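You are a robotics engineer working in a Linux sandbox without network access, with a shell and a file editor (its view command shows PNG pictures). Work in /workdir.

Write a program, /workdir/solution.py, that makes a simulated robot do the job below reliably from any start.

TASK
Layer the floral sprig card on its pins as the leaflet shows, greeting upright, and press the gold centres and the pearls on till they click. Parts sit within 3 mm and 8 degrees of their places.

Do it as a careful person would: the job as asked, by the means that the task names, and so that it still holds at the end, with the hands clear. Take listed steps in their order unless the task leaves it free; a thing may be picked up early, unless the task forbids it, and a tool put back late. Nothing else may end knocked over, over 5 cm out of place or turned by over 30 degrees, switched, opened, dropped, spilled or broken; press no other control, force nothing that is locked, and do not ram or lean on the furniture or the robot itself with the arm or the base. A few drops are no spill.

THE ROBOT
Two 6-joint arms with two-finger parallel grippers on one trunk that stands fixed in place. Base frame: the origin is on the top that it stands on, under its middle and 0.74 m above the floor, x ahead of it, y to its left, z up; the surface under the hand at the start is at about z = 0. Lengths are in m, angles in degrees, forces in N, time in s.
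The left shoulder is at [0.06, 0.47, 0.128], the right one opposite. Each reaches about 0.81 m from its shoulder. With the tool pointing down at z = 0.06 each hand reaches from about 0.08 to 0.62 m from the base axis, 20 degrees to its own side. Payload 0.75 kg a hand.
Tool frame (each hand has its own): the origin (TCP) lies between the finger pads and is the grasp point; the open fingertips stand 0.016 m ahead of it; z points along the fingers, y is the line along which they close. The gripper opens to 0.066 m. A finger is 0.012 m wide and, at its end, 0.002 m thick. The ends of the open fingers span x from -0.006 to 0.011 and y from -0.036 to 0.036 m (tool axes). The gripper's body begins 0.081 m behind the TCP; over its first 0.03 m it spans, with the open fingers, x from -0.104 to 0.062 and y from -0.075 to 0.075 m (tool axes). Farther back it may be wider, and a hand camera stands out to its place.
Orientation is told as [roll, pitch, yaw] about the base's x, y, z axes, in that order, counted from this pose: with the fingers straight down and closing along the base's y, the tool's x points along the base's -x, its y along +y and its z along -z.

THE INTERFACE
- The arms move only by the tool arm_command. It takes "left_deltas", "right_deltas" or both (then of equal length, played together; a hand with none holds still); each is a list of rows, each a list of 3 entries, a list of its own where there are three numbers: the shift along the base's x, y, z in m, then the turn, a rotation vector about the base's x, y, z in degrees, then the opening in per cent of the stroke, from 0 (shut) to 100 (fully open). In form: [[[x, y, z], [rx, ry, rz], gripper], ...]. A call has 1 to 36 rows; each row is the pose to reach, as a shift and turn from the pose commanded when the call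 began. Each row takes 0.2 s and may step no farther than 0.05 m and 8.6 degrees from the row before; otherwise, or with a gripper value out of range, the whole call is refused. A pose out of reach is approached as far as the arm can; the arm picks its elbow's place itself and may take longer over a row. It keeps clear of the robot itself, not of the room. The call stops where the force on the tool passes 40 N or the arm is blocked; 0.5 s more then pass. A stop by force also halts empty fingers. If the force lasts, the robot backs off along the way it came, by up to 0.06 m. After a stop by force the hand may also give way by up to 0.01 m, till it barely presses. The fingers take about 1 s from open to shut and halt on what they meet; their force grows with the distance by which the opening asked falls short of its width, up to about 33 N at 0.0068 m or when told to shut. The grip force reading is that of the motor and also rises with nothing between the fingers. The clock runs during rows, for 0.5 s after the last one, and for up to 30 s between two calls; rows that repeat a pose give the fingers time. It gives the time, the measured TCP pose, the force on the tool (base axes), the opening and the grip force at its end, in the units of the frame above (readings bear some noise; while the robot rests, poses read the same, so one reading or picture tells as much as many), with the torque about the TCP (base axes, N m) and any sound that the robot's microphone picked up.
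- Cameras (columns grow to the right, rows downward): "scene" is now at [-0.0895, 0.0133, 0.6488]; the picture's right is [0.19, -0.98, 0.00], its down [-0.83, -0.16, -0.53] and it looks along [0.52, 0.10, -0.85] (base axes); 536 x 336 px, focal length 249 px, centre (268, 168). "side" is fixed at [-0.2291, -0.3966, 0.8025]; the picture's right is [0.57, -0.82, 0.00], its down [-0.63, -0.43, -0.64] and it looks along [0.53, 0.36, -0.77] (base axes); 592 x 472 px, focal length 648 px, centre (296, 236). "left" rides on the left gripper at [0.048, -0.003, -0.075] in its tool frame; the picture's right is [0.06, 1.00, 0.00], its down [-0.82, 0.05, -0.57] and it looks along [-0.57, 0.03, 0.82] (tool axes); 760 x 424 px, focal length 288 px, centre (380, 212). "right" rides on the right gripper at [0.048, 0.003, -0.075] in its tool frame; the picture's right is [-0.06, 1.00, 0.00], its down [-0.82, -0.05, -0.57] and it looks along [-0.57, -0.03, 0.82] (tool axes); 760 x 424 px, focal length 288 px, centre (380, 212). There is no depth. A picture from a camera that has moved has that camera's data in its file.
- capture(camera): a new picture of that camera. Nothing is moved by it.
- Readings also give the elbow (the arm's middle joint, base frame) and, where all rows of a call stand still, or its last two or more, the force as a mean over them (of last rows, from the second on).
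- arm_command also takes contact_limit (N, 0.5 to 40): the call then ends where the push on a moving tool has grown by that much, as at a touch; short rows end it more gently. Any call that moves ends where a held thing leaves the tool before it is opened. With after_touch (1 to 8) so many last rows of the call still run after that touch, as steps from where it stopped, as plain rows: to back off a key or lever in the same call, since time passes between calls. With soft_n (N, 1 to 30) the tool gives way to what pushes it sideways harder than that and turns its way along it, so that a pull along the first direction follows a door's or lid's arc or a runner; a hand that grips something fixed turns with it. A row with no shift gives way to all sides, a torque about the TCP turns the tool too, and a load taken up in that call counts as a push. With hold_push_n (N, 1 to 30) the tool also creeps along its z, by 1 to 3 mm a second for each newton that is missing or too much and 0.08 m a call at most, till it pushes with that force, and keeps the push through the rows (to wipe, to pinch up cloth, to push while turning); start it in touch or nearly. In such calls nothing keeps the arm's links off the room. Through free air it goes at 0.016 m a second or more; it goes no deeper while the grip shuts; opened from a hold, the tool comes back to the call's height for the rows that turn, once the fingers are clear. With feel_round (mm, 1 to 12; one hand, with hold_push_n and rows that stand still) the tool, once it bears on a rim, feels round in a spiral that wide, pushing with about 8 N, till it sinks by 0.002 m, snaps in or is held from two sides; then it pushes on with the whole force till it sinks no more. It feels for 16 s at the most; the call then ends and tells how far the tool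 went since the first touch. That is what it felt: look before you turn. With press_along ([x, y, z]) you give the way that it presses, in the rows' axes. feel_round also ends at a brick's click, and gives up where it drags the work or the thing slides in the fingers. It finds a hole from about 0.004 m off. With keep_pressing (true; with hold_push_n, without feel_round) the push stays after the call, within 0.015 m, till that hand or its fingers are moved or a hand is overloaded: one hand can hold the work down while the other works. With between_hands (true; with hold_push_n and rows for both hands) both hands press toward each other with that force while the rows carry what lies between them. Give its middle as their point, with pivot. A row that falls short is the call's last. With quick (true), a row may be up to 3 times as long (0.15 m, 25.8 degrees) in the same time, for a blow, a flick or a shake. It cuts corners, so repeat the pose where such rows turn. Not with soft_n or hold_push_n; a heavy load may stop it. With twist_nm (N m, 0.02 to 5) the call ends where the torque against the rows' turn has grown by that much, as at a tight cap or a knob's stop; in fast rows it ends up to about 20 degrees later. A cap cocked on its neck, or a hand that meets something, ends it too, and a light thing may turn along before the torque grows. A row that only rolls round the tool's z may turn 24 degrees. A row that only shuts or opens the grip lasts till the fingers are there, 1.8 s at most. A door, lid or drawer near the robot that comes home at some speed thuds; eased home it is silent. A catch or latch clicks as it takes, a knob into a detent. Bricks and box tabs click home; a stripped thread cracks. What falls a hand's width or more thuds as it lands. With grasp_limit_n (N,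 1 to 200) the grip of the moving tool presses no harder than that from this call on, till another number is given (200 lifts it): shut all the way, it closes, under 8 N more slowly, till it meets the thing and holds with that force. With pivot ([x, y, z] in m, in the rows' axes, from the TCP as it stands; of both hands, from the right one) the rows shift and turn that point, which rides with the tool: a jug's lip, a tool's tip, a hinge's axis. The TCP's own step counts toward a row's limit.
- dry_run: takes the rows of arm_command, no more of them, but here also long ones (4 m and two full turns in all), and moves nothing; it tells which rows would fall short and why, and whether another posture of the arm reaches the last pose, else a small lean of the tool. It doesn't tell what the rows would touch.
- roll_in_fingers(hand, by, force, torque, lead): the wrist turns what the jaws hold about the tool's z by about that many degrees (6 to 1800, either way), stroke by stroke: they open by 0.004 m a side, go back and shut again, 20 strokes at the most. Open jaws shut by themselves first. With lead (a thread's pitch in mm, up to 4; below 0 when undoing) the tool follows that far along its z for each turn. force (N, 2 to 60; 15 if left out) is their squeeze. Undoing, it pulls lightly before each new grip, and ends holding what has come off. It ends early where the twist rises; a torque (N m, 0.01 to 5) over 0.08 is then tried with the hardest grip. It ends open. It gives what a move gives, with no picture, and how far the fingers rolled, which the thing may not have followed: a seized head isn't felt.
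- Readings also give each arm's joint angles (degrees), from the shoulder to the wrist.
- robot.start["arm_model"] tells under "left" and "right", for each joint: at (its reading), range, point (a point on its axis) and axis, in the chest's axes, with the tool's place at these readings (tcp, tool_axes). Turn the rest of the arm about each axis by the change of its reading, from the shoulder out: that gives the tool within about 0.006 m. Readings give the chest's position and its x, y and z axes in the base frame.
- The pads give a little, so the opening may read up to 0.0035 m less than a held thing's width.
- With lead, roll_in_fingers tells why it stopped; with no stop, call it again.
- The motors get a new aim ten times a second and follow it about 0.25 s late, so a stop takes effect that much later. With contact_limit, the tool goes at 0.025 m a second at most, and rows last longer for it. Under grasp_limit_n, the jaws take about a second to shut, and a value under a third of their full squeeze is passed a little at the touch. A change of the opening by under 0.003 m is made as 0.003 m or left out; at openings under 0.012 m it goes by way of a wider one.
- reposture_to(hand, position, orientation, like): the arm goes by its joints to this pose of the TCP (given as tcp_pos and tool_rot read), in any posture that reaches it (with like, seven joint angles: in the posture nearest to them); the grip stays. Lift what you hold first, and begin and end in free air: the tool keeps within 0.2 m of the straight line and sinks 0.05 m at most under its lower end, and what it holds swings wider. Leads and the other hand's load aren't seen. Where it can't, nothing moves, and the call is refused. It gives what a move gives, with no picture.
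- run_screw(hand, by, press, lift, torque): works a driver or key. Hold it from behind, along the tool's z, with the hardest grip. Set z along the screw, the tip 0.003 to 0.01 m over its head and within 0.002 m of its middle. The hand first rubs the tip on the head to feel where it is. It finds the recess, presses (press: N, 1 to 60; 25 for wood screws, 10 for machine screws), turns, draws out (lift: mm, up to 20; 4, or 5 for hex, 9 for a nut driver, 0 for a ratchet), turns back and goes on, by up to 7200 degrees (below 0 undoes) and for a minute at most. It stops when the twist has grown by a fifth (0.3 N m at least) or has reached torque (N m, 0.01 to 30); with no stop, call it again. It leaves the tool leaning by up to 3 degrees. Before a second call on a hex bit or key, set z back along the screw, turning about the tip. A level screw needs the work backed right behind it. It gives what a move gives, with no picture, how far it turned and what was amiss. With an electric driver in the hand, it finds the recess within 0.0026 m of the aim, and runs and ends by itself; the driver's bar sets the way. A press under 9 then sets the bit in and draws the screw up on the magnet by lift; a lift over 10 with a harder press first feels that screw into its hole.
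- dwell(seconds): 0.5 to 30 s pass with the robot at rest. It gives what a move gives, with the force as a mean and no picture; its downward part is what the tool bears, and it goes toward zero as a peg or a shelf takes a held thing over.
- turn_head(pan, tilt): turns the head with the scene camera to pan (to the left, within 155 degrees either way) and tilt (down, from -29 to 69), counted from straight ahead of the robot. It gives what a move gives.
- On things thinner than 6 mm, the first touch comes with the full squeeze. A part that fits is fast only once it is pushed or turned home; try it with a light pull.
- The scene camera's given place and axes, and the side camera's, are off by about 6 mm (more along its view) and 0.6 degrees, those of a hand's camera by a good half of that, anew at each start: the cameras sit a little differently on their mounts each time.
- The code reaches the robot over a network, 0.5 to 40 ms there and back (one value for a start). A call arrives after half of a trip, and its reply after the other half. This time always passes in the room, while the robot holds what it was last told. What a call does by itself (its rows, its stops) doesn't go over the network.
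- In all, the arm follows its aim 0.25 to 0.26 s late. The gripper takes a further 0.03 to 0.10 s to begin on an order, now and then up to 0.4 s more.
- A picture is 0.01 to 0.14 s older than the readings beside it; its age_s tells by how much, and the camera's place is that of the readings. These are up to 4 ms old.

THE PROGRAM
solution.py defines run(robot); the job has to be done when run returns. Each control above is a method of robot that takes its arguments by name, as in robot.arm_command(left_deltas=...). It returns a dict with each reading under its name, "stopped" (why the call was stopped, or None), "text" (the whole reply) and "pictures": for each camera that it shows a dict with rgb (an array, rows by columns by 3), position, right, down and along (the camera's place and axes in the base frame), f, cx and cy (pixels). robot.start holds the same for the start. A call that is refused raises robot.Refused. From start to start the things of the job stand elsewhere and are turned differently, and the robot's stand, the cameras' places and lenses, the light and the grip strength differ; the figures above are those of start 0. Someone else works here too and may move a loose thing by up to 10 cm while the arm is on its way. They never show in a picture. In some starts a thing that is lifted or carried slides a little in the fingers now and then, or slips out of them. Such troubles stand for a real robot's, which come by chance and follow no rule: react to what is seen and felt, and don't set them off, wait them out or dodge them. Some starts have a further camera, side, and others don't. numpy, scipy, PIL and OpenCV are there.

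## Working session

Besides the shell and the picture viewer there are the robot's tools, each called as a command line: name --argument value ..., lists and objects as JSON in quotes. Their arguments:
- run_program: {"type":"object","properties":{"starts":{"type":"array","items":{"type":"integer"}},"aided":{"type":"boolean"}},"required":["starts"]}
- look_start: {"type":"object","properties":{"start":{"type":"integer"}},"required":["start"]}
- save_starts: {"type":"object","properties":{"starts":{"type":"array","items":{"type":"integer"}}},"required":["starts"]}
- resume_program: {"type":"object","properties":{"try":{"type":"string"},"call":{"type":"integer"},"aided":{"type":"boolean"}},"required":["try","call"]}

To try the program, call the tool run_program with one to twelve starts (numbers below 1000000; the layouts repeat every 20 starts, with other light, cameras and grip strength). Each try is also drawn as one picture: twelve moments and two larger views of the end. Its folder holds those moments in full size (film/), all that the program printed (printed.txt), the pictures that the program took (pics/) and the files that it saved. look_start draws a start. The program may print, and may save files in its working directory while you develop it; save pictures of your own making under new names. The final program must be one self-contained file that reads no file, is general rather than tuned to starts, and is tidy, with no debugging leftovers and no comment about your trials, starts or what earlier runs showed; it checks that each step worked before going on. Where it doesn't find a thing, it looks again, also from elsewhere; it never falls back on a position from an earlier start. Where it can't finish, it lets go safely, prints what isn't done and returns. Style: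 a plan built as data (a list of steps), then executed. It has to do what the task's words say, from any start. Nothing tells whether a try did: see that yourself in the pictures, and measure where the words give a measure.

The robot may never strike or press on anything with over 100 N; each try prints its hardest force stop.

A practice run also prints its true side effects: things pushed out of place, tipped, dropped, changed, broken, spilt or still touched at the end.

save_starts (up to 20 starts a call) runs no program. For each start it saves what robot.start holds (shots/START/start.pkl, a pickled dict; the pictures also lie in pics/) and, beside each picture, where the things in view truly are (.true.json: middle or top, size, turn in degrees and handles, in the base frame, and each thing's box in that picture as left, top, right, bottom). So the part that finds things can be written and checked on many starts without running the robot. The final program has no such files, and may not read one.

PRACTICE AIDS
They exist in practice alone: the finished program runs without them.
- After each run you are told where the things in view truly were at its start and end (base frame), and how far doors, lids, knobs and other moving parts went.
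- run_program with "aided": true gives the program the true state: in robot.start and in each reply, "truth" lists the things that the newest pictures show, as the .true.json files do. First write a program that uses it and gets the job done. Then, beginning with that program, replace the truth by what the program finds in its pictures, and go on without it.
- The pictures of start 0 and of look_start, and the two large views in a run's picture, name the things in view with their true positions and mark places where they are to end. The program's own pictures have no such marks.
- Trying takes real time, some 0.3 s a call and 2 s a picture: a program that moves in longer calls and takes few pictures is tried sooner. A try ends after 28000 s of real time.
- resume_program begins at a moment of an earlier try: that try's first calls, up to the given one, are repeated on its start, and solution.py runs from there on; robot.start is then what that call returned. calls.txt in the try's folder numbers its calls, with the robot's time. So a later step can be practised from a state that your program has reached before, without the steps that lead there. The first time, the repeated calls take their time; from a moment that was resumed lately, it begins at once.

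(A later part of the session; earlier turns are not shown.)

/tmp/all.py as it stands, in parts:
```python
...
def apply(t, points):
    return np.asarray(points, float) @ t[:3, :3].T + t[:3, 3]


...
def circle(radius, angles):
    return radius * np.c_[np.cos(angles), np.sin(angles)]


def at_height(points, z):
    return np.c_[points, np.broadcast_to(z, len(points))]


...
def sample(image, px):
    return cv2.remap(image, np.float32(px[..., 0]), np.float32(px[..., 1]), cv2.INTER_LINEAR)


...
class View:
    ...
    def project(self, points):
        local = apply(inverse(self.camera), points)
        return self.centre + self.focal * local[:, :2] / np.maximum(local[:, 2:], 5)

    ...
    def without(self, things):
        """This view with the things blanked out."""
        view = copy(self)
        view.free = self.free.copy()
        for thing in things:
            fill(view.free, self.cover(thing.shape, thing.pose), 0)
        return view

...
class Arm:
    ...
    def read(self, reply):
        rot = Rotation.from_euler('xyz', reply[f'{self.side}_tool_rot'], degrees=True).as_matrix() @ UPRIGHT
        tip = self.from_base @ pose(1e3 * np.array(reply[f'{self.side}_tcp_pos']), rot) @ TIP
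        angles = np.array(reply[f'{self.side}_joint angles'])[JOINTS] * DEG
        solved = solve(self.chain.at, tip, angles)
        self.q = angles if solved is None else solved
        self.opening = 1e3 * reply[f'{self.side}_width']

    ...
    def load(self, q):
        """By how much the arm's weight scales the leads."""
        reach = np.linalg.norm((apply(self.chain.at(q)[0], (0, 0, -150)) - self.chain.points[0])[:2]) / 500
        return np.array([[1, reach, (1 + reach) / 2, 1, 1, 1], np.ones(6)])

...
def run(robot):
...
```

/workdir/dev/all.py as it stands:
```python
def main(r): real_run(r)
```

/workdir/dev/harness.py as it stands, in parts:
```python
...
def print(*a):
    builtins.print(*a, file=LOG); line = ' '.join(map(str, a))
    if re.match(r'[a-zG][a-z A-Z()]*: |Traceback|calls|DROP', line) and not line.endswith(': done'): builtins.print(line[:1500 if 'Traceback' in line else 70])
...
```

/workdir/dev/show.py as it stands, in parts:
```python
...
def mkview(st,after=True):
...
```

```bash
cd /workdir; for s in 42 44 47; do echo == $s; grep -m1 '^map' runs/030_start$s/log.txt | cut -c1-700; done; sed -n 380,402p runs/030_start42/log.txt | cut -c1-250; echo; sed -n 374,450p runs/030_start44/log.txt | cut -c1-220
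```

```text
== 42
map {'card': [0.0, -0.0], 'mat': [0.0, 50.0], 'panel': [-231.0, -9.0], 'banner': [0.0, 157.0], 'large pink': [215.0, 43.0], 'large orange': [216.0, -45.0], 'large yellow': [216.0, 135.0], 'small pink': [145.0, -41.0], 'small orange': [145.0, 135.0], 'small yellow': [145.0, 47.0], 'leaves 1': [294.0, -44.0], 'leaves 2': [294.0, 43.0], 'leaves 3': [294.0, 132.0], 'stem': [-230.0, 137.0], 'centre 1': [-177.0, 170.0], 'centre 2': [-0.0, 102.0], 'centre 3': [-142.0, 170.0], 'pearl 1': [-65.0, 177.0], 'pearl 2': [226.0, 177.0]} rough ['large pink', 'leaves 1', 'leaves 3', 'panel', 'pearl 1', 'centre 1', 'banner', 'centre 2', 'leaves 2', 'large orange', 'pearl 2', 'centre 3']
== 44
map {'card': [-0.0, 0.0], 'mat': [1.0, 50.0], 'panel': [-232.0, -8.0], 'banner': [1.0, 158.0], 'large pink': [215.0, 44.0], 'large orange': [215.0, -43.0], 'large yellow': [216.0, 135.0], 'small pink': [145.0, -41.0], 'small orange': [145.0, 135.0], 'small yellow': [145.0, 47.0], 'leaves 1': [293.0, -43.0], 'leaves 2': [293.0, 44.0], 'leaves 3': [293.0, 131.0], 'stem': [-232.0, 136.0], 'centre 1': [-143.0, 165.0], 'centre 2': [-110.0, 154.0], 'centre 3': [144.0, 180.0], 'pearl 1': [33.0, 99.0], 'pearl 2': [101.0, 139.0]} rough ['large pink', 'leaves 1', 'leaves 3', 'panel', 'pearl 1', 'centre 1', 'banner', 'centre 2', 'leaves 2', 'large orange', 'pearl 2', 'centre 3', 'stem']
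== 47
map {'card': [0.0, 0.0], 'mat': [0.0, 50.0], 'panel': [-231.0, -9.0], 'banner': [0.0, 157.0], 'large pink': [215.0, 45.0], 'large orange': [216.0, -42.0], 'large yellow': [216.0, 135.0], 'small pink': [145.0, -41.0], 'small orange': [145.0, 135.0], 'small yellow': [145.0, 47.0], 'leaves 1': [294.0, -42.0], 'leaves 2': [294.0, 46.0], 'leaves 3': [294.0, 135.0], 'stem': [-230.0, 137.0], 'centre 1': [35.0, 118.0], 'centre 2': [-113.0, 168.0], 'centre 3': [80.0, 140.0], 'pearl 1': [129.0, 171.0], 'pearl 2': [164.0, 180.0]} rough ['large pink', 'leaves 1', 'leaves 3', 'panel', 'pearl 1', 'banner', 'centre 2', 'leaves 2', 'large orange', 'pearl 2']
  look 143 call 586 l at [  0. -42.  55.] innov [ 0.5   0.19 -0.14] hits 676 / 854
   examine banner True 141 145 moved [ 0.1 -0.4 -0.4] to [  0.1 -42.4  15.9] [-0.2  0.6  0.1]
PLACED banner [ 0.1 -0.4 -0.4] 0.1 truth [([-1.0, -43.0, 19.0], 0.0, 0, [0.016, 0.021])]
banner: done
CHECKPOINT 586 step 15 clock 738.0
 grasp pearl 2 right at [225.1 178.    9. ] yaw -23 lean 12 width 11.8
   examine pearl 2 False 0 0 moved [0. 0. 0.] to [225.1 178.    9. ] [ 0.   0.  -2.8]
  look 144 call 589 r at [225. 179.  48.] innov [ 0.86  0.79 -0.59] hits 157 / 184
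   examine pearl 2 False 0 0 moved [0. 0. 0.] to [225.1 178.    9. ] [ 0.   0.  -2.8]
pearl (left pin): it is not where it was
  TROUBLE truth [([250.0, 89.0, 15.0], 98.0, 0, [0.009, 0.021])]
CHECKPOINT 589 step 15 clock 750.8
CHECKPOINT 589 step 15 clock 750.8
  look 145 call 591 r at [250. 152.  78.] innov [-0.15  0.21 -0.36] hits 56 / 57
  look 146 call 593 r at [206. 199.  79.] innov [ 0.05 -0.23  0.56] hits 26 / 26
   locate pearl 2 [225. 178.] False truth [([250.0, 89.0, 15.0], 98.0, 0, [0.009, 0.021])] cpu 5
  look 147 call 596 l at [-31. 119.  80.] innov [ 0.32 -0.18 -0.1 ] hits 609 / 850
  look 148 call 598 l at [ 27. 150.  78.] innov [-0.52  0.   -0.41] hits 141 / 149
   locate pearl 2 [  0 135] True [ 26.5 161.2  14.3] up [-0.12  0.79  0.6 ] yaw 100 (1, 3) truth [([250.0, 89.0, 15.0], 98.0, 0, [0.009, 0.021])] cpu 6
pearl (left pin): it is out of reach
  TROUBLE truth [([250.0, 89.0, 15.0], 98.0, 0, [0.009, 0.021])]
CHECKPOINT 598 step 15 clock 770.5
CHECKPOINT 598 step 15 clock 770.5

PLACED banner [-0.4  0.  -0.4] -0.2 truth [([-1.0, -43.0, 19.0], 0.0, 0, [0.016, 0.021])]
banner: done
CHECKPOINT 585 step 15 clock 732.8
 grasp pearl 2 right at [100.7 139.2   9. ] yaw -43 lean 12 width 11.8
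   examine pearl 2 False 0 0 moved [0. 0. 0.] to [100.7 139.2   9. ] [-0.   0.  -2.9]
  look 139 call 588 r at [103. 140.  49.] innov [1.56 0.21 0.4 ] hits 251 / 316
   examine pearl 2 False 0 0 moved [0. 0. 0.] to [100.7 139.2   9. ] [-0.   0.  -2.9]
pearl (left pin): it is not where it was
  TROUBLE truth [([33.0, 99.0, 15.0], -80.0, 0, [0.009, 0.021])]
CHECKPOINT 588 step 15 clock 744.5
CHECKPOINT 588 step 15 clock 744.5
  look 140 call 590 r at [126. 114.  77.] innov [ 0.04 -0.06 -0.54] hits 668 / 883
  look 141 call 592 r at [ 81. 161.  79.] innov [-0.    0.58  0.09] hits 260 / 335
   locate pearl 2 [101. 139.] False truth [([33.0, 99.0, 15.0], -80.0, 0, [0.009, 0.021])] cpu 6
  look 142 call 595 l at [-31. 119.  76.] innov [ 0.5   0.19 -0.1 ] hits 584 / 864
  look 143 call 597 l at [ 26. 149.  77.] innov [-1.    0.32 -0.61] hits 208 / 232
   locate pearl 2 [  0 135] True [ 19.2 152.4  15.5] up [ 0.85 -0.08  0.53] yaw -10 (1, 3) truth [([33.0, 99.0, 15.0], -80.0, 0, [0.009, 0.021])] cpu 6
 grasp pearl 2 right at [ 19.2 152.4  15.5] yaw -9 lean 12 width 11.8
   examine pearl 2 True 30 66 moved [ 2.5  0.3 -0. ] to [ 21.8 152.7  15.5] [ -7.1  58.  -13.9]
  look 144 call 600 r at [ 24. 151.  51.] innov [ 1.55 -0.01  0.15] hits 521 / 856
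   examine pearl 2 True 31 66 moved [-0.  -0.1  0. ] to [ 21.7 152.6  15.5] [ -7.1  58.  -13.9]
  look 145 call 603 r at [ 27. 155.  26.] innov [0.05 0.69 0.01] hits 377 / 735
  settle False xy [3.2 3.5 3.9] z [-9.  -9.1 -9.3] rot [ 1.2 -1.8 -1.4] F [ 22. -18.  17.]
pearl (left pin): something is in the way
  TROUBLE truth [([33.0, 99.0, 15.0], -80.0, 0, [0.009, 0.021])]
CHECKPOINT 605 step 15 clock 787.7
CHECKPOINT 607 step 15 clock 790.6
 grasp pearl 2 right at [ 21.9 152.8  15.5] yaw -9 lean 12 width 11.8
   examine pearl 2 False 0 0 moved [0. 0. 0.] to [ 21.9 152.8  15.5] [ -7.1  58.  -13.9]
  look 146 call 609 r at [ 26. 151.  52.] innov [ 0.77 -0.71 -0.31] hits 484 / 794
   examine pearl 2 False 0 0 moved [0. 0. 0.] to [ 21.9 152.8  15.5] [ -7.1  58.  -13.9]
pearl (left pin): it is not where it was
  TROUBLE truth [([32.0, 100.0, 15.0], -80.0, 0, [0.009, 0.021])]
CHECKPOINT 609 step 15 clock 793.5
CHECKPOINT 609 step 15 clock 793.5
   locate pearl 2 [ 22. 153.] False truth [([32.0, 100.0, 15.0], -80.0, 0, [0.009, 0.021])] cpu 0
  look 147 call 611 r at [133. 121.  78.] innov [ 0.84 -0.68  0.25] hits 461 / 655
  look 148 call 613 r at [ 76. 152.  78.] innov [ 0.55 -1.31  0.09] hits 677 / 879
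   locate pearl 2 [101. 139.] False truth [([32.0, 100.0, 15.0], -80.0, 0, [0.009, 0.021])] cpu 5
  look 149 call 615 r at [171. 135. 130.] innov [ 0.69 -0.45 -0.04] hits 164 / 167
  look 150 call 617 r at [316. 107.  80.] innov [ 1.35 -1.02  0.2 ] hits 57 / 57
  look 151 call 619 r at [285. 163.  80.] innov [ 0.47 -0.27 -0.48] hits 34 / 34
   locate pearl 2 [299. 138.] True [298.6 136.9  16.7] up [-0.81 -0.23  0.54] yaw -162 (1, 3) truth [([32.0, 100.0, 15.0], -80.0, 0, [0.009, 0.021])] cpu 5
 grasp pearl 2 right at [298.6 136.9  16.7] yaw -162 lean 12 width 11.8
  look 152 call 621 r at [297. 134.  53.] innov [ 1.87 -1.34 -0.74] hits 66 / 97
   examine pearl 2 False 0 0 moved [0. 0. 0.] to [298.6 136.9  16.6] [   4.6   57.7 -159.2]
pearl (left pin): it is not where it was
  TROUBLE truth [([32.0, 100.0, 15.0], -80.0, 0, [0.009, 0.021])]
CHECKPOINT 621 step 15 clock 826.2
CHECKPOINT 621 step 15 clock 826.2
  look 153 call 623 r at [299. 101.  80.] innov [0.84 0.09 0.03] hits 43 / 43
  look 154 call 625 r at [299. 165.  79.] innov [-0.06 -0.08 -0.05] hits 56 / 56
   locate pearl 2 [299. 137.] True [292.5 138.1  17.6] up [ 0.66 -0.51  0.55] yaw -29 (1, 3) truth [([32.0, 100.0, 15.0], -80.0, 0, [0.009, 0.021])] cpu 5
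 grasp pearl 2 right at [292.5 138.1  17.6] yaw -30 lean 6 width 11.8
  look 155 call 627 r at [293. 139.  56.] innov [-0.94  2.24  0.4 ] hits 252 / 658
   examine pearl 2 False 0 0 moved [0. 0. 0.] to [292.2 137.3  16.8] [ 14.9  53.  -19.9]
pearl (left pin): it is not where it was
  TROUBLE truth [([32.0, 100.0, 15.0], -80.0, 0, [0.009, 0.021])]
CHECKPOINT 627 step 15 clock 845.5
CHECKPOINT 627 step 15 clock 845.5
  look 156 call 629 r at [310. 107.  80.] innov [ 0.34 -0.14 -0.09] hits 55 / 55
  look 157 call 631 r at [278. 164.  78.] innov [-0.14 -0.16 -0.12] hits 39 / 41
   locate pearl 2 [292. 137.] True [295.1 136.1  11.7] up [-0.03 -0.    1.  ] yaw 104 (1, 3) truth [([32.0, 100.0, 15.0], -80.0, 0, [0.009, 0.021])] cpu 5
 grasp pearl 2 right at [295.1 136.1  11.7] yaw -56 lean 12 width 11.8
  look 158 call 633 r at [296. 135.  49.] innov [ 0.94 -0.16 -0.24] hits 89 / 112
   examine pearl 2 True 47 70 moved [-0.  0.  0.] to [295.3 136.4  12.3] [ -1.    2.3 105. ]
  look 159 call 636 r at [295. 135.  19.] innov [ 0.58 -0.15  0.07] hits 73 / 98
  settle True xy [2.1 0.6] z [-4.1  0.5] rot [-0.1  0.3 -0.7] F [-1.  3.  4.]
  settle True xy [0.6] z [0.5] rot [-0.1  0.3 -0.7] F [-1.  3.  4.]
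  squeezed (20, 5.300000000000001) opening 13.0 pinch 17.5
  settle False xy [0.  1.8 2.  2.  1.5 1.7] z [8.  8.  8.  8.  7.8 7.5] rot [0.2 0.2 0.2] F [ -6.  10. -14.]
pearl (left pin): it would not come up
  TROUBLE truth [([32.0, 100.0, 15.0], -80.0, 0, [0.009, 0.021])]
CHECKPOINT 644 step 15 clock 872.2
  settle True xy [0.  0.7 1.8 0.6 1.2 0.6] z [24.7 18.5 13.7  8.9  5.2  0.6] rot [-1.4 -1.   0.3] F [-3.  4. -7.]
CHECKPOINT 650 step 15 clock 878.0
 grasp pearl 2 right at [295.4 136.5  12.3] yaw 85 lean 18 width 11.8
```

```bash
cd /workdir; cat dev/show.py; cat dev/t_loc.py; cat dev/lib.py
```

```text
exec(open('/workdir/dev/lib.py').read())
def mkview(st,after=True):
    pic={**st['pic'],'rgb':cv2.imdecode(st['pic']['rgb'],1)}
    hand=st['after'] if after else st['hand']
    v=View(pic,st['grey'],hand@st['mount']); v.hide_fingers(hand,st['opening'])
    v.balance(BARE_MAT); T=kit()
    for n,t in T.items():
        if n in st['things']:
            t.pose=st['things_after'][n] if after else st['things'][n][0]; t.doubt=st['things'][n][1]; t.placed=st['things'][n][2]
    if st['held']: T[st['held']].pose=hand@(st['grip_after'] if after else st['grip'])
    if st['held']: t=T[st['held']]; t.shape=t.shape.gripped(unit(st['grip_after'][1,:3]*[1,1,0]),st.get('squash',1))
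    if st.get('ring'): T['ring']=Thing('ring','ink',Ink(*st['ring'][0]),PANEL_TOP,*st['ring'][1:])
    for side,(h,held,grip,w) in st.get('other_after',{}).items():
        if side!=st['side'] and held: T[held].pose=h@grip
    return v,T
if __name__=='__main__':
    looks,moves=load(sys.argv[1]); ims=[]
    opts=dict(a.split('=') for a in sys.argv[2:] if '=' in a); z=float(opts.get('z',1)); crop=eval(opts.get('crop','None'))
    for k in [int(a) for a in sys.argv[2:] if '=' not in a]:
        v,T=mkview(looks[k])
        if opts.get('raw'): v.free[:]=1; T={}
        im=draw(v,T.values(),z)
        if not opts.get('raw'):
            for p in PINS.values():
                px=v.project(np.array([p]))[0]
                if abs(px).max()<2000: cv2.circle(im,tuple(np.round(((px+.5)*z-.5)*16).astype(int)),24,(0,0,255),-1,cv2.LINE_AA,4)
        if crop: im=im[int(crop[1]*z):int(crop[3]*z),int(crop[0]*z):int(crop[2]*z)].copy()
        cv2.putText(im,str(k),(5,22),0,.8,(255,0,0),2); ims.append(im)
    sheet(ims,'s',int(opts.get('cols',2)),rot=False)
exec(open('/workdir/dev/show.py').read().split("if __name__")[0])
import re
from multiprocessing import Pool
_fa=fit_all; SH=[]
def fit_all(v,t,p):
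    s=_fa(v,t,p); SH.append(s); return s
def one(a):
    run,k,line=a; looks,_=load(run); cv2.setNumThreads(1)
    name,place=looks[k]['locate']; views=[mkview(looks[j])[0] for j in (k-1,k)]; T=mkview(looks[k])[1]
    b=Bench.__new__(Bench); b.things={n:t for n,t in T.items() if n!='ring'}; b.card,b.mat,b.panel=T['card'],T['mat'],T['panel']; b.arms={}; b.rough=set()
    t=T[name]; t.pose=None; t0=time.process_time(); SH.clear()
    ok=b.recognise(views,t,np.array([*place,b.floor(np.array(place))]))
    tr=eval(re.search(r'truth (\[.*\]) cpu',line)[1]); tr=min(tr,key=lambda x:np.hypot(*(np.array(x[0][:2])-(t.pose[:2,3] if ok else place))))
    return f"{run[-2:]} {k} {name} {np.round(place)} was {' True ' in line} now {ok} best {max(SH,default=0):.2f} n {len(SH)} "+(f"{t.pose[:3,3].round(1)} tilt {np.arccos(t.pose[2,2])/DEG:.0f} yaw {heading(t.pose)/DEG:.0f}" if ok else '')+f" | {tr[:3]} cpu {time.process_time()-t0:.0f}"
jobs=[]
for d in sorted(glob.glob('/workdir/runs/'+sys.argv[1]+'*')):
    run=os.path.basename(d); L=open(d+'/log.txt').read().split('\n'); seen=set()
    for i,l in enumerate(L):
        if l.startswith('   locate'):
            j=i-1
            while not L[j].startswith('  look'): j-=1
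            k=int(L[j].split()[1])
            if k not in seen: seen.add(k); jobs.append((run,k,l))
with Pool(min(8,os.cpu_count())) as p:
    for r in p.imap(one,jobs): print(r)
import sys,pickle,json,time,glob,os; sys.path.insert(0,'/workdir/dev')
exec(compile(''.join(open(f).read() for f in sorted(glob.glob('/workdir/src/[a-y]_*.py'))),'/tmp/all.py','exec')); open('/tmp/all.py','w').write(''.join(open(f).read() for f in sorted(glob.glob('/workdir/src/[a-y]_*.py'))))
from ld import sheet,load,plot
np.set_printoptions(precision=2,suppress=True,linewidth=220,legacy='1.25')
def draw(view,things,zoom=1):
    im=view.rgb.copy(); im[view.free<.5]*=np.array([1,1,1.6]); im=cv2.resize(np.clip(im,0,255).astype(np.uint8),None,fx=zoom,fy=zoom,interpolation=cv2.INTER_CUBIC)
    for t in things:
        if t.pose is None: continue
        for p in view.project(apply(t.pose,t.shape.outline(view.eye(t.pose))[0])):
            if abs(p).max()<2000: cv2.circle(im,tuple(np.round(((p+.5)*zoom-.5)*16).astype(int)),10,(0,255,255),-1,cv2.LINE_AA,4)
    return im
```

```bash
cd /workdir; python3 dev/show.py 030_start44 142 143 149 150 151 157 raw=1 cols=2
```

```text
(no output)
```

View /workdir/v/s.png

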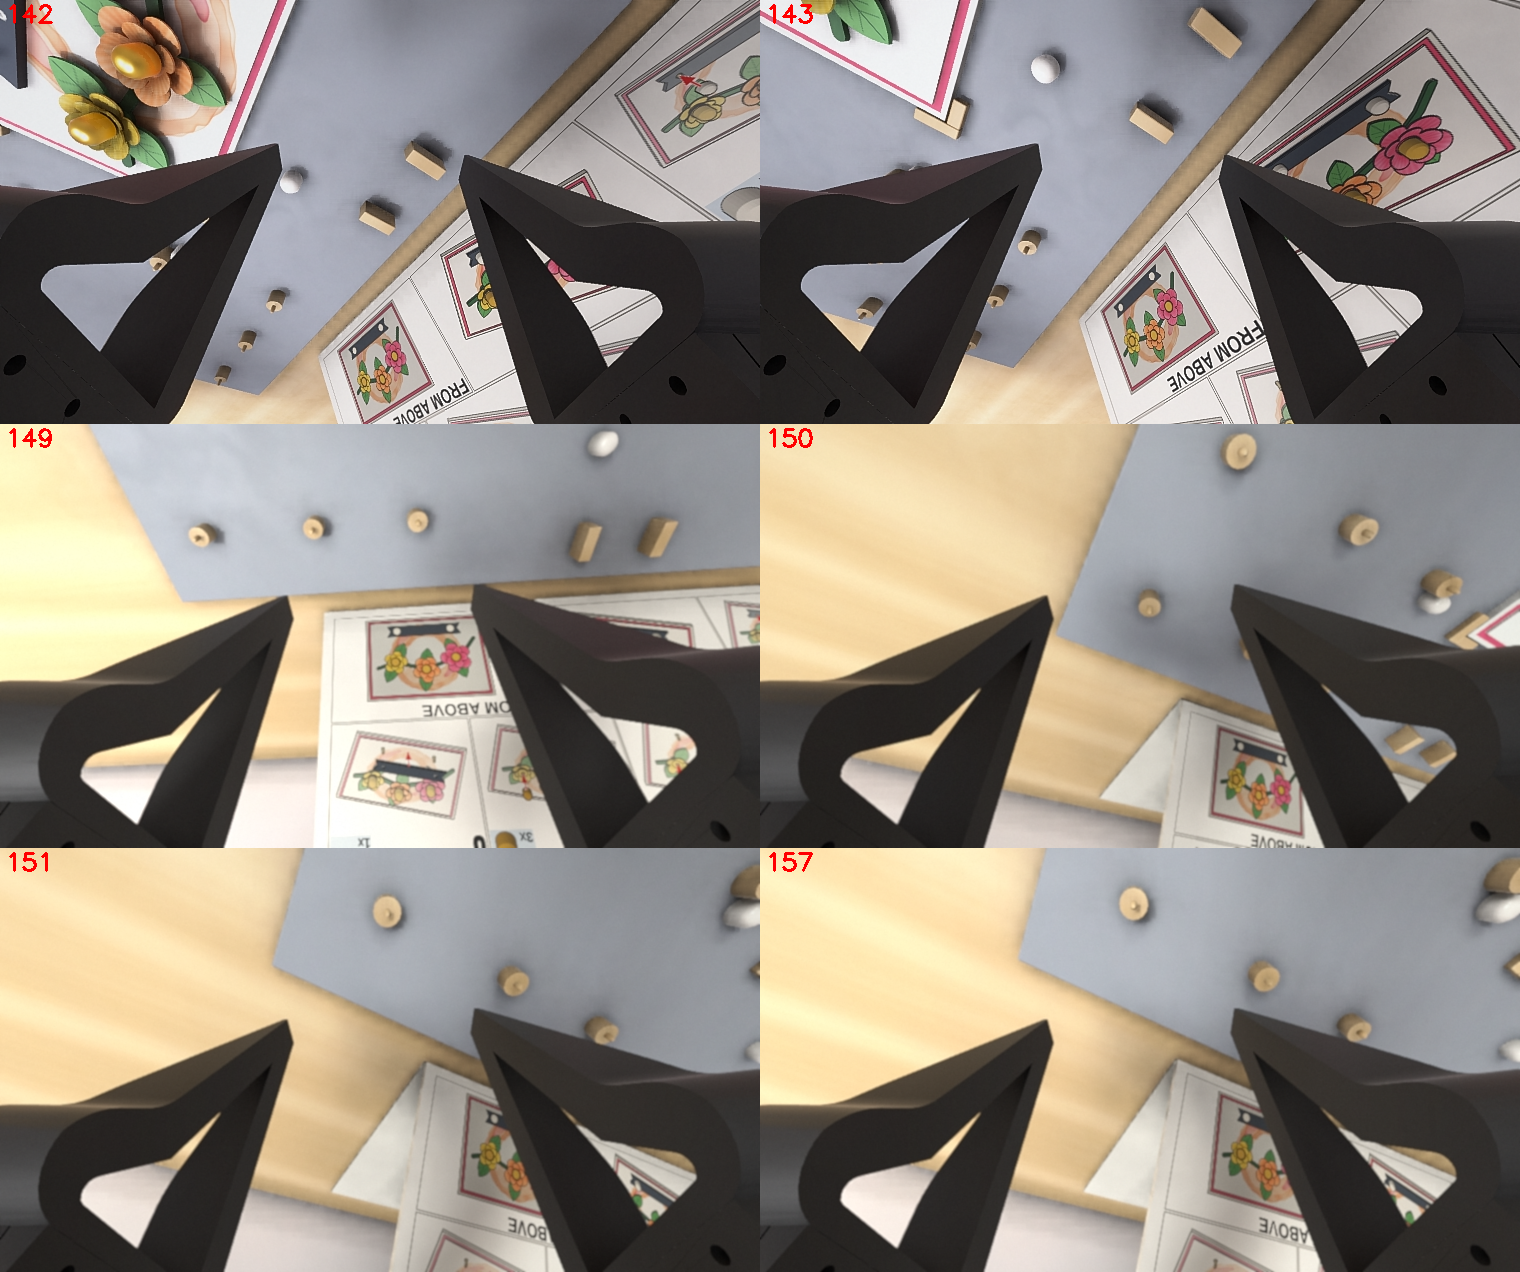

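```bash
cd /workdir; cat > dev/col2.py <<'E'
exec(open('/workdir/dev/show.py').read().split("if __name__")[0])
from multiprocessing import Pool
def one(run):
    looks,_=load(run); cv2.setNumThreads(1); out={}
    first=None
    for k,st in enumerate(looks):
        if first is None and k>=8: first={n:p for n,p in st['things_after'].items()}
        if k<8 or k%3: continue
        v,T=mkview(st)
        held=[T[st['held']]] if st['held'] else []
        v=v.without(held)
        for n,t in T.items():
            pts=None
            if n.startswith('pearl') and t.pose is not None and not t.placed and n!=st['held'] and n not in st['rough']:
                pts=apply(t.pose,at_height(circle(3,np.arange(8)*np.pi/4),10.5)); key='pearl'
            if n.startswith(('leaves','small','large')) and t.placed and first[n] is not None:
                pts=at_height(first[n][:2,3]+circle(3.5,np.arange(8)*np.pi/4),21); key='wood'
            if pts is None: continue
            if np.linalg.norm(pts[0]-v.camera[:3,3])>230: continue
            px=v.project(pts)[None]
            if sample(v.free,px).min()<.5: continue
            out.setdefault((key,st['side']),[]).append(np.median(sample(v.colours,px)[0],axis=0))
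    s=run[-2:]
    for key in sorted(out):
        a=np.array(out[key]); w=a@[1,-1,0]
        s+=f' | {key[0]} {key[1][0]} n{len(a)} warm {np.percentile(w,5):.2f} {np.median(w):.2f} {np.percentile(w,95):.2f} L {np.median(a[:,2]):.2f}'
    return s
with Pool(2) as p:
    for r in p.imap(one,[os.path.basename(d) for d in sorted(glob.glob('runs/030*'))+sorted(glob.glob('runs/028*'))]): print(r)
E
python3 dev/col2.py
```

```text
37 | pearl r n1 warm 0.12 0.12 0.12 L 0.20 | wood r n8 warm 0.28 0.37 0.42 L 0.18
38 | pearl l n1 warm 0.10 0.10 0.10 L 0.09 | pearl r n11 warm 0.05 0.08 0.12 L 0.44 | wood r n12 warm 0.35 0.40 0.44 L 0.18
39 | pearl l n4 warm 0.07 0.09 0.10 L 0.37 | pearl r n14 warm 0.09 0.10 0.13 L 0.50 | wood l n1 warm 0.43 0.43 0.43 L -0.07 | wood r n8 warm 0.35 0.41 0.44 L 0.03
40 | pearl l n1 warm 0.08 0.08 0.08 L 0.26 | pearl r n7 warm 0.01 0.08 0.11 L 0.36 | wood r n14 warm 0.35 0.40 0.47 L 0.13
41 | pearl l n5 warm 0.00 0.05 0.08 L 0.45 | pearl r n5 warm 0.05 0.10 0.12 L 0.30 | wood l n2 warm 0.41 0.41 0.42 L -0.01 | wood r n7 warm 0.34 0.41 0.44 L 0.18
42 | pearl l n2 warm 0.10 0.12 0.13 L 0.18 | pearl r n3 warm -0.00 0.04 0.07 L 0.47 | wood l n4 warm 0.30 0.36 0.42 L 0.07 | wood r n6 warm 0.37 0.45 0.51 L 0.09
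43 | pearl r n6 warm -0.19 0.06 0.10 L 0.41 | wood r n11 warm 0.35 0.40 0.47 L 0.11
44 | pearl l n5 warm 0.08 0.09 0.10 L 0.40 | pearl r n22 warm 0.06 0.12 0.51 L 0.33 | wood l n2 warm 0.31 0.36 0.42 L 0.13 | wood r n33 warm 0.37 0.42 0.48 L 0.05
45 | pearl l n8 warm -0.03 0.02 0.06 L 0.46 | pearl r n21 warm 0.04 0.09 0.12 L 0.32 | wood l n2 warm 0.38 0.38 0.39 L 0.05 | wood r n36 warm 0.33 0.39 0.50 L 0.13
46 | pearl r n3 warm 0.08 0.11 0.12 L 0.34 | wood r n11 warm 0.34 0.44 0.48 L 0.12
47 | pearl l n3 warm 0.07 0.08 0.10 L 0.27 | pearl r n7 warm 0.09 0.12 0.13 L 0.25 | wood l n12 warm 0.35 0.40 0.45 L 0.13 | wood r n9 warm 0.42 0.44 0.49 L 0.08
48
22 | pearl l n2 warm 0.11 0.12 0.13 L 0.22 | pearl r n2 warm 0.06 0.07 0.07 L 0.41 | wood l n4 warm 0.31 0.33 0.42 L 0.13 | wood r n8 warm 0.35 0.44 0.50 L 0.21
23 | pearl r n6 warm -0.13 0.07 0.11 L 0.48 | wood r n8 warm 0.36 0.45 0.49 L 0.10
24 | pearl l n5 warm 0.06 0.07 0.08 L 0.37 | pearl r n14 warm 0.09 0.10 0.12 L 0.50 | wood l n4 warm 0.34 0.35 0.35 L 0.14 | wood r n10 warm 0.41 0.45 0.50 L 0.20
26 | pearl l n1 warm 0.11 0.11 0.11 L 0.02 | pearl r n2 warm 0.12 0.13 0.14 L 0.49 | wood l n1 warm 0.35 0.35 0.35 L 0.15 | wood r n9 warm 0.37 0.42 0.44 L 0.09
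29 | pearl l n1 warm 0.07 0.07 0.07 L 0.53 | pearl r n5 warm 0.09 0.10 0.12 L 0.46 | wood r n8 warm 0.41 0.43 0.48 L 0.11
30 | pearl r n3 warm 0.11 0.11 0.11 L 0.38 | wood r n6 warm 0.34 0.43 0.45 L 0.15
32 | pearl l n2 warm 0.10 0.11 0.12 L 0.24 | pearl r n3 warm 0.08 0.11 0.13 L 0.35 | wood r n13 warm 0.36 0.40 0.50 L 0.09
34 | pearl r n2 warm 0.11 0.11 0.11 L 0.55 | wood l n2 warm 0.39 0.39 0.39 L 0.16 | wood r n16 warm 0.37 0.44 0.50 L 0.12
35 | pearl l n1 warm 0.06 0.06 0.06 L 0.42 | pearl r n4 warm 0.05 0.08 0.13 L 0.41 | wood l n3 warm 0.32 0.33 0.33 L 0.16 | wood r n8 warm 0.35 0.43 0.46 L 0.25
36 | pearl l n3 warm 0.11 0.11 0.12 L 0.46 | pearl r n4 warm 0.11 0.12 0.13 L 0.33 | wood l n2 warm 0.38 0.38 0.38 L 0.10 | wood r n12 warm 0.39 0.44 0.48 L 0.18
```

```bash
cd /workdir; sed -n 384,445p runs/030_start47/log.txt | cut -c1-220; echo; sed -n 14,66p runs/030_start48/log.txt | cut -c1-250
```

```text
   examine pearl 2 False 0 0 moved [0. 0. 0.] to [163.  180.2   9. ] [ 0.   0.  -2.9]
  look 143 call 608 r at [162. 181.  50.] innov [0.43 0.31 0.11] hits 176 / 197
   examine pearl 2 False 0 0 moved [0. 0. 0.] to [163.  180.2   9. ] [ 0.   0.  -2.9]
pearl (left pin): it is not where it was
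  TROUBLE truth [([129.0, 170.0, 15.0], 250.0, 0, [0.009, 0.021])]
CHECKPOINT 608 step 15 clock 790.9
CHECKPOINT 608 step 15 clock 790.9
  look 144 call 610 r at [192. 164.  81.] innov [0.5  0.23 0.16] hits 231 / 256
  look 145 call 612 r at [135. 194.  79.] innov [-0.16  0.01 -0.59] hits 205 / 233
   locate pearl 2 [163. 180.] True [124.  172.4  12. ] up [ 0.94 -0.35  0.  ] yaw -20 (1.0, 0.1) truth [([129.0, 170.0, 15.0], 250.0, 0, [0.009, 0.021])] cpu 4
 grasp pearl 2 right at [124.  172.4  12. ] yaw -20 lean 48 width 11.8
  look 146 call 614 r at [125. 172.  46.] innov [-0.34 -0.71  0.81] hits 366 / 652
   examine pearl 2 True 71 72 moved [0.  0.1 0. ] to [124.1 172.8  12.8] [ -0.8  90.  -24.6]
  look 147 call 617 r at [128. 175.  18.] innov [ 1.57 -0.1  -1.1 ] hits 108 / 175
  settle False xy [3.1 1.7 1. ] z [-5.4 -0.8 -0.9] rot [-0.5 -0.2  0.7] F [ 4. -8.  4.]
  settle True xy [1.  0.7] z [-0.9 -0.9] rot [-0.4 -0.1  0.5] F [-0. -3.  0.]
  squeezed (20, 5.300000000000001) opening 11.1 pinch 18.7
  settle True xy [0.  1.2 1.3 0.8 0.8] z [ 8.   6.7  5.6  3.6 -0.1] rot [-0.3 -0.4 -0.1] F [-5.  6. -6.]
  look 148 call 628 r at [121. 173.  44.] innov [ 0.38  0.25 -0.75] hits 199 / 444 grip [ 1.91 -0.04 -0.8 ] is [122.37 172.57  43.22] [-172.1   85.7  164.4] 35 46
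  look 149 call 630 r at [110. 122.  19.] innov [0.23 0.77 0.42] hits 52 / 70 grip [ 1.93 -0.03 -1.57] is [110.17 122.83  20.99] [-0.1 23.2 43.8] 26 44
  settle True xy [2.4 1.8] z [-5.7  0.4] rot [ 0.3 -0.1 -0.7] F [13. -7.  2.]
  settle True xy [0.  1.2 0.7] z [ 6.   2.7 -1.7] rot [-0.1 -0.4 -0.2] F [-12.   6.  -3.]
pearl (left pin): it has to be taken anew
  TROUBLE truth [([111.0, 123.0, 26.0], -44.0, 72, [0.018, 0.034])]
CHECKPOINT 636 step 15 clock 836.9
CHECKPOINT 638 step 15 clock 839.8
   examine pearl 1 False 0 0 moved [0. 0. 0.] to [128.7 170.8   9. ] [-0.   0.  -2.8]
  look 150 call 640 r at [143. 125.  80.] innov [-0.15 -0.13  0.  ] hits 351 / 436
  look 151 call 642 r at [ 80. 123.  80.] innov [ 0.04 -0.36  0.12] hits 400 / 478
   locate pearl 2 [110. 125.] True [110.3 128.5  14.6] up [-0.6  -0.79  0.12] yaw -126 (1, 3) truth [([107.0, 124.0, 15.0], -39.0, 90, [0.007, 0.022])] cpu 4
 grasp pearl 2 left at [110.3 128.5  14.6] yaw -127 lean 48 width 11.8
  look 152 call 645 l at [108. 127.  43.] innov [ 0.53 -0.25  0.3 ] hits 107 / 125
   examine pearl 2 True 57 72 moved [-0.  -0.1  0. ] to [110.3 128.2  14.2] [ -14.2   84.6 -142.9]
  look 153 call 648 l at [109. 128.  15.] innov [-0.47 -0.19 -0.19] hits 83 / 95
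  settle False xy [0.6 1.2 2.2] z [-2.6 -1.2 -1.3] rot [-0.5  0.  -0.7] F [5. 2. 1.]
  settle False xy [2.2 1.6 0.9] z [-1.3 -0.7 -1. ] rot [ 0.1  0.2 -0.3] F [4. 2. 2.]
  squeezed (20, 5.300000000000001) opening 11.0 pinch 19.1
  settle True xy [0.  0.7 0.5 1.  1.5] z [8.  8.2 7.6 3.  0. ] rot [ 0.2  0.2 -0.6] F [13.  6. -5.]
  look 154 call 660 l at [107. 126.  41.] innov [ 0.09 -0.1   0.27] hits 56 / 61 grip [-1.98  0.05 -0.16] is [107.98 127.68  42.1 ] [  -9.    84.2 -136.7] 29 32
pearl (left pin): the left arm cannot reach [106. 126.  62.]
  TROUBLE truth [([104.0, 123.0, 43.0], -37.0, 89, [0.035, 0.05])]
CHECKPOINT 660 step 15 clock 875.5
  look 155 call 661 l at [107. 126.  41.] innov [0. 0. 0.] hits 32 / 61 grip [-2.01  0.06 -0.34] is [107.92 127.62  42.27] [ -10.6   84.9 -138.1] 32 33
  settle True xy [0. 1.] z [6.  1.7] rot [-0.2  0.3  0.1] F [ 9.  4. -7.]
CHECKPOINT 662 step 15 clock 881.5
pearl (left pin): the left arm cannot reach [107. 126.  62.]
  TROUBLE truth [([105.0, 123.0, 46.0], -37.0, 90, [0.038, 0.053])]
CHECKPOINT 662 step 15 clock 881.5
  look 156 call 663 l at [109. 127.  46.] innov [0.47 0.47 1.39] hits 44 / 68 grip [-2.01  0.1  -0.61] is [109.23 128.21  48.13] [ -12.9   86.4 -140.2] 23 33
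  settle True xy [0.  0.8 0.9] z [6.  4.2 1.4] rot [ 0.2  0.4 -0.5] F [ 9.  3. -6.]
CHECKPOINT 665 step 15 clock 888.5
pearl (left pin): the left arm cannot reach [107. 126.  62.]
  TROUBLE truth [([105.0, 122.0, 49.0], -37.0, 90, [0.042, 0.057])]
CHECKPOINT 665 step 15 clock 888.5
  look 157 call 666 l at [109. 126.  52.] innov [ 0.25 -0.    0.67] hits 61 / 74 grip [-1.91  0.11 -0.7 ] is [109.26 127.2   53.45] [  -8.6   87.6 -135.2] 25 33
CHECKPOINT 666 step 15 clock 888.5
pearl (left pin): the left arm cannot reach [109. 126.  62.]
  TROUBLE truth [([105.0, 122.0, 54.0], -37.0, 90, [0.047, 0.061])]
CHECKPOINT 666 step 15 clock 888.5
  look 158 call 667 l at [109. 126.  53.] innov [0.31 0.25 1.12] hits 63 / 75 grip [-1.82  0.1  -0.71] is [109.52 127.38  54.53] [  -7.5   87.6 -134. ] 26 33
CHECKPOINT 667 step 15 clock 888.5
pearl (left pin): the left arm cannot reach [110. 126.  62.]

  look 6 call 27 r at [169.  45.  76.] innov [-0.82  4.46  0.47] hits 389 / 443
   examine small orange True 65 65 moved [2.4 1.8 0. ] to [145.3 135.   21. ] [ 0.  0. -0.]
  look 7 call 29 r at [150. 134. 125.] innov [-0.24 -0.14 -0.68] hits 208 / 217
   examine centre 3 True 74 74 moved [-1.6  0.4  0. ] to [ 88.2 168.2   9. ] [-0.  -0.  -2.9]
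   examine pearl 2 True 64 70 moved [0.9 5.1 0. ] to [136.7 179.9   9. ] [ 0.   0.  -2.9]
map {'card': [0.0, -0.0], 'mat': [0.0, 50.0], 'panel': [-230.0, -9.0], 'banner': [-1.0, 154.0], 'large pink': [215.0, 45.0], 'large orange': [216.0, -44.0], 'large yellow': [216.0, 135.0], 'small pink': [145.0, -41.0], 'small orange': [145.0, 135.0],
CHECKPOINT 29 step 0 clock 44.0
  look 8 call 32 l at [-199.  -21.  114.] innov [ 0.91 -0.24  1.07] hits 297 / 334
   examine panel True 141 141 moved [ 0.1 -0.1  0. ] to [-230.2   -9.5   23. ] [ 0.   0.  -0.2]
  look 9 call 35 r at [-111.  -12.   85.] innov [ 0.06 -1.65 -0.12] hits 289 / 305
  look 10 call 37 r at [-152.  -10.   50.] innov [0.16 0.02 0.35] hits 270 / 280
  look 11 call 39 r at [-154.  -10.   32.] innov [ 0.33 -0.38 -0.07] hits 234 / 247
  settle True xy [2.7 1.2] z [-4.5 -0.1] rot [ 0.  -0.2  0.6] F [ 3. -0.  4.]
  squeezed (20,) opening 1.1 pinch 16.5
  look 12 call 49 l at [-46. -14. 124.] innov [ 0.18 -0.2   0.14] hits 287 / 332 grip [-0.29 -2.66 76.17] is [-8.87  1.46 69.5 ] [  0.3 -21.1  -0.6] 186 209
  settle True xy [4.7 1.7 0.5] z [-8.5 -3.7 -0.8] rot [-1.   0.5  0.4] F [-2.  1.  6.]
  look 13 call 52 l at [-45. -14. 125.] innov [ 0.28 -0.31  0.33] hits 329 / 403 grip [ 0.01 -1.9  76.57] is [-5.14 -0.2  61.41] [  1.6 -19.8  -0.8] 192 226
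  settle True xy [2.  2.  0.6] z [-8.5  1.5  0.4] rot [-0.5  0.9  0.5] F [-0.  0.  1.]
  look 14 call 55 l at [-45. -14. 125.] innov [ 0.68 -0.13  0.04] hits 351 / 394 grip [ 0.15 -2.19 76.41] is [-3.02 -0.84 53.23] [  0.9 -21.   -0.7] 196 226
  settle True xy [0.9 2.5 0.6] z [ 0.6 -1.9  0.4] rot [-1.1  0.8  0.3] F [-0. -0. -2.]
  look 15 call 58 l at [-44. -14. 125.] innov [ 0.25 -0.07  0.03] hits 333 / 396 grip [ 0.12 -2.14 76.5 ] is [-3.08 -0.37 53.38] [  1.5 -21.   -0.9] 197 228
  look 16 call 60 l at [-45. -14. 125.] innov [-0.16  0.08  0.08] hits 353 / 393 grip [-0.07 -2.16 76.23] is [-2.95 -1.34 49.77] [  1.2 -21.2  -0.6] 196 225
  settle True xy [0.9 1.5 1.2] z [-5.3 -4.3  0.1] rot [-0.9  1.2  0.3] F [-1. -0. -3.]
  look 17 call 63 l at [-45. -14. 125.] innov [-0.02 -0.03  0.03] hits 345 / 400 grip [ 0.09 -1.21 76.53] is [-2.58 -0.96 45.53] [  1.1 -21.4  -0.6] 188 230
  look 18 call 69 l at [ 1. -5. 74.] innov [-0.2  -0.02 -0.53] hits 75 / 157
   examine panel False 0 0 moved [0. 0. 0.] to [ 0.   0.  14.3] [0. 0. 0.]
  look 19 call 71 l at [  1.  21. 100.] innov [-0.23  0.17  0.33] hits 65 / 125
   examine panel True 50 81 moved [-0.6  4.5  4.3] to [-0.6  4.5 18.6] [-1.5 -4.5  0.5]
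panel: it sits askew
  TROUBLE truth [([-1.0, 0.0, 27.0], 0.0, 9, [0.014, 0.041])]
CHECKPOINT 71 step 0 clock 116.5
CHECKPOINT 71 step 0 clock 116.5
  look 20 call 73 l at [ 30.  -7. 108.] innov [ 0.33  0.08 -0.23] hits 148 / 230
   examine panel True 120 122 moved [ 0.4 -4.8  7.7] to [-0.2 -0.2 26.3] [ 0.1 -8.4 -0.2]
  look 21 call 76 r at [119.  -2. 102.] innov [-0.41 -0.68  1.  ] hits 419 / 558
  look 22 call 78 r at [78. -2. 65.] innov [-0.33 -0.1   0.16] hits 319 / 462
  look 23 call 80 r at [74. -1. 47.] innov [-0.1   0.27 -0.2 ] hits 284 / 425
panel: it is not where it was
  TROUBLE truth [([-1.0, 0.0, 27.0], 0.0, 9, [0.014, 0.041])]
CHECKPOINT 80 step 0 clock 129.0
CHECKPOINT 80 step 0 clock 129.0
  look 24 call 83 l at [ 30. -10. 116.] innov [-0.05 -0.04  0.26] hits 165 / 247
   examine panel True 131 131 moved [ 0.1 -0.1  0.4] to [-0.1 -0.4 26.8] [-0.1 -8.6 -0.3]
  look 25 call 86 r at [117.  -2. 103.] innov [ 0.13  0.09 -0.01] hits 419 / 553
  look 26 call 88 r at [77. -1. 68.] innov [-0.34 -0.05 -0.01] hits 318 / 459
  look 27 call 90 r at [74. -1. 50.] innov [ 0.15 -0.02 -0.18] hits 290 / 433
panel: it is not where it was
  TROUBLE truth [([-1.0, 0.0, 27.0], 0.0, 9, [0.014, 0.041])]
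CHECKPOINT 90 step 0 clock 148.6
CHECKPOINT 90 step 0 clock 148.6
  look 28 call 93 l at [ 29. -10. 116.] innov [ 0.19 -0.05 -0.04] hits 170 / 255
   examine panel True 134 134 moved [-0.  -0.1  0. ] to [-0.2 -0.4 26.8] [-0.  -8.6 -0.4]
  look 29 call 96 r at [119.  -3. 103.] innov [-0.06 -0.29  0.22] hits 417 / 556
```

```bash
cd /workdir; for r in 026 027 028 030; do for d in runs/${r}_*; do [ -f $d/log.txt ] && grep -hE "^[a-zG][a-z A-Z()]*: " $d/log.txt | grep -v ": done" | sed -E 's/\[.*//' | cut -c1-90 | sort -u | sed "s|^|$(basename $d) |"; done; done
```

```text
030_start37 Gave up: small pink (pink pin) failed 3 times. Not done: small pink (pink pin), small oran
030_start37 small pink (pink pin): it is not in the fingers
030_start37 small pink (pink pin): it was not found
030_start38 centre (pink pin): it missed its pins
030_start39 banner: something is in the way
030_start39 banner: the fingers missed it
030_start39 centre (yellow pin): it is not where it was
030_start39 panel: it missed its pin
030_start40 large pink (pink pin): it is not in the fingers
030_start42 Gave up: pearl (left pin) failed 15 times. Not done: pearl (left pin), pearl (right pin).
030_start42 pearl (left pin): it is not where it was
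030_start42 pearl (left pin): it is out of reach
030_start44 Gave up: pearl (left pin) failed 15 times. Not done: pearl (left pin), pearl (right pin).
030_start44 pearl (left pin): it is not where it was
030_start44 pearl (left pin): it would not come up
030_start44 pearl (left pin): something is in the way
030_start45 banner: it has to be taken anew
030_start45 banner: it lies the other way round
030_start45 banner: something is in the way
030_start45 banner: the fingers missed it
030_start45 centre (orange pin): something is in the way
030_start45 centre (yellow pin): it has to be taken anew
030_start45 centre (yellow pin): it missed its pins
030_start47 Gave up: pearl (left pin) failed 15 times. Not done: pearl (left pin), pearl (right pin).
030_start47 pearl (left pin): it has to be taken anew
030_start47 pearl (left pin): it is not where it was
030_start47 pearl (left pin): the left arm cannot reach 
030_start48 Gave up: panel failed 15 times. Not done: panel, stem, leaves (pink pin), leaves (orange p
030_start48 panel: it is not where it was
030_start48 panel: it sits askew
```

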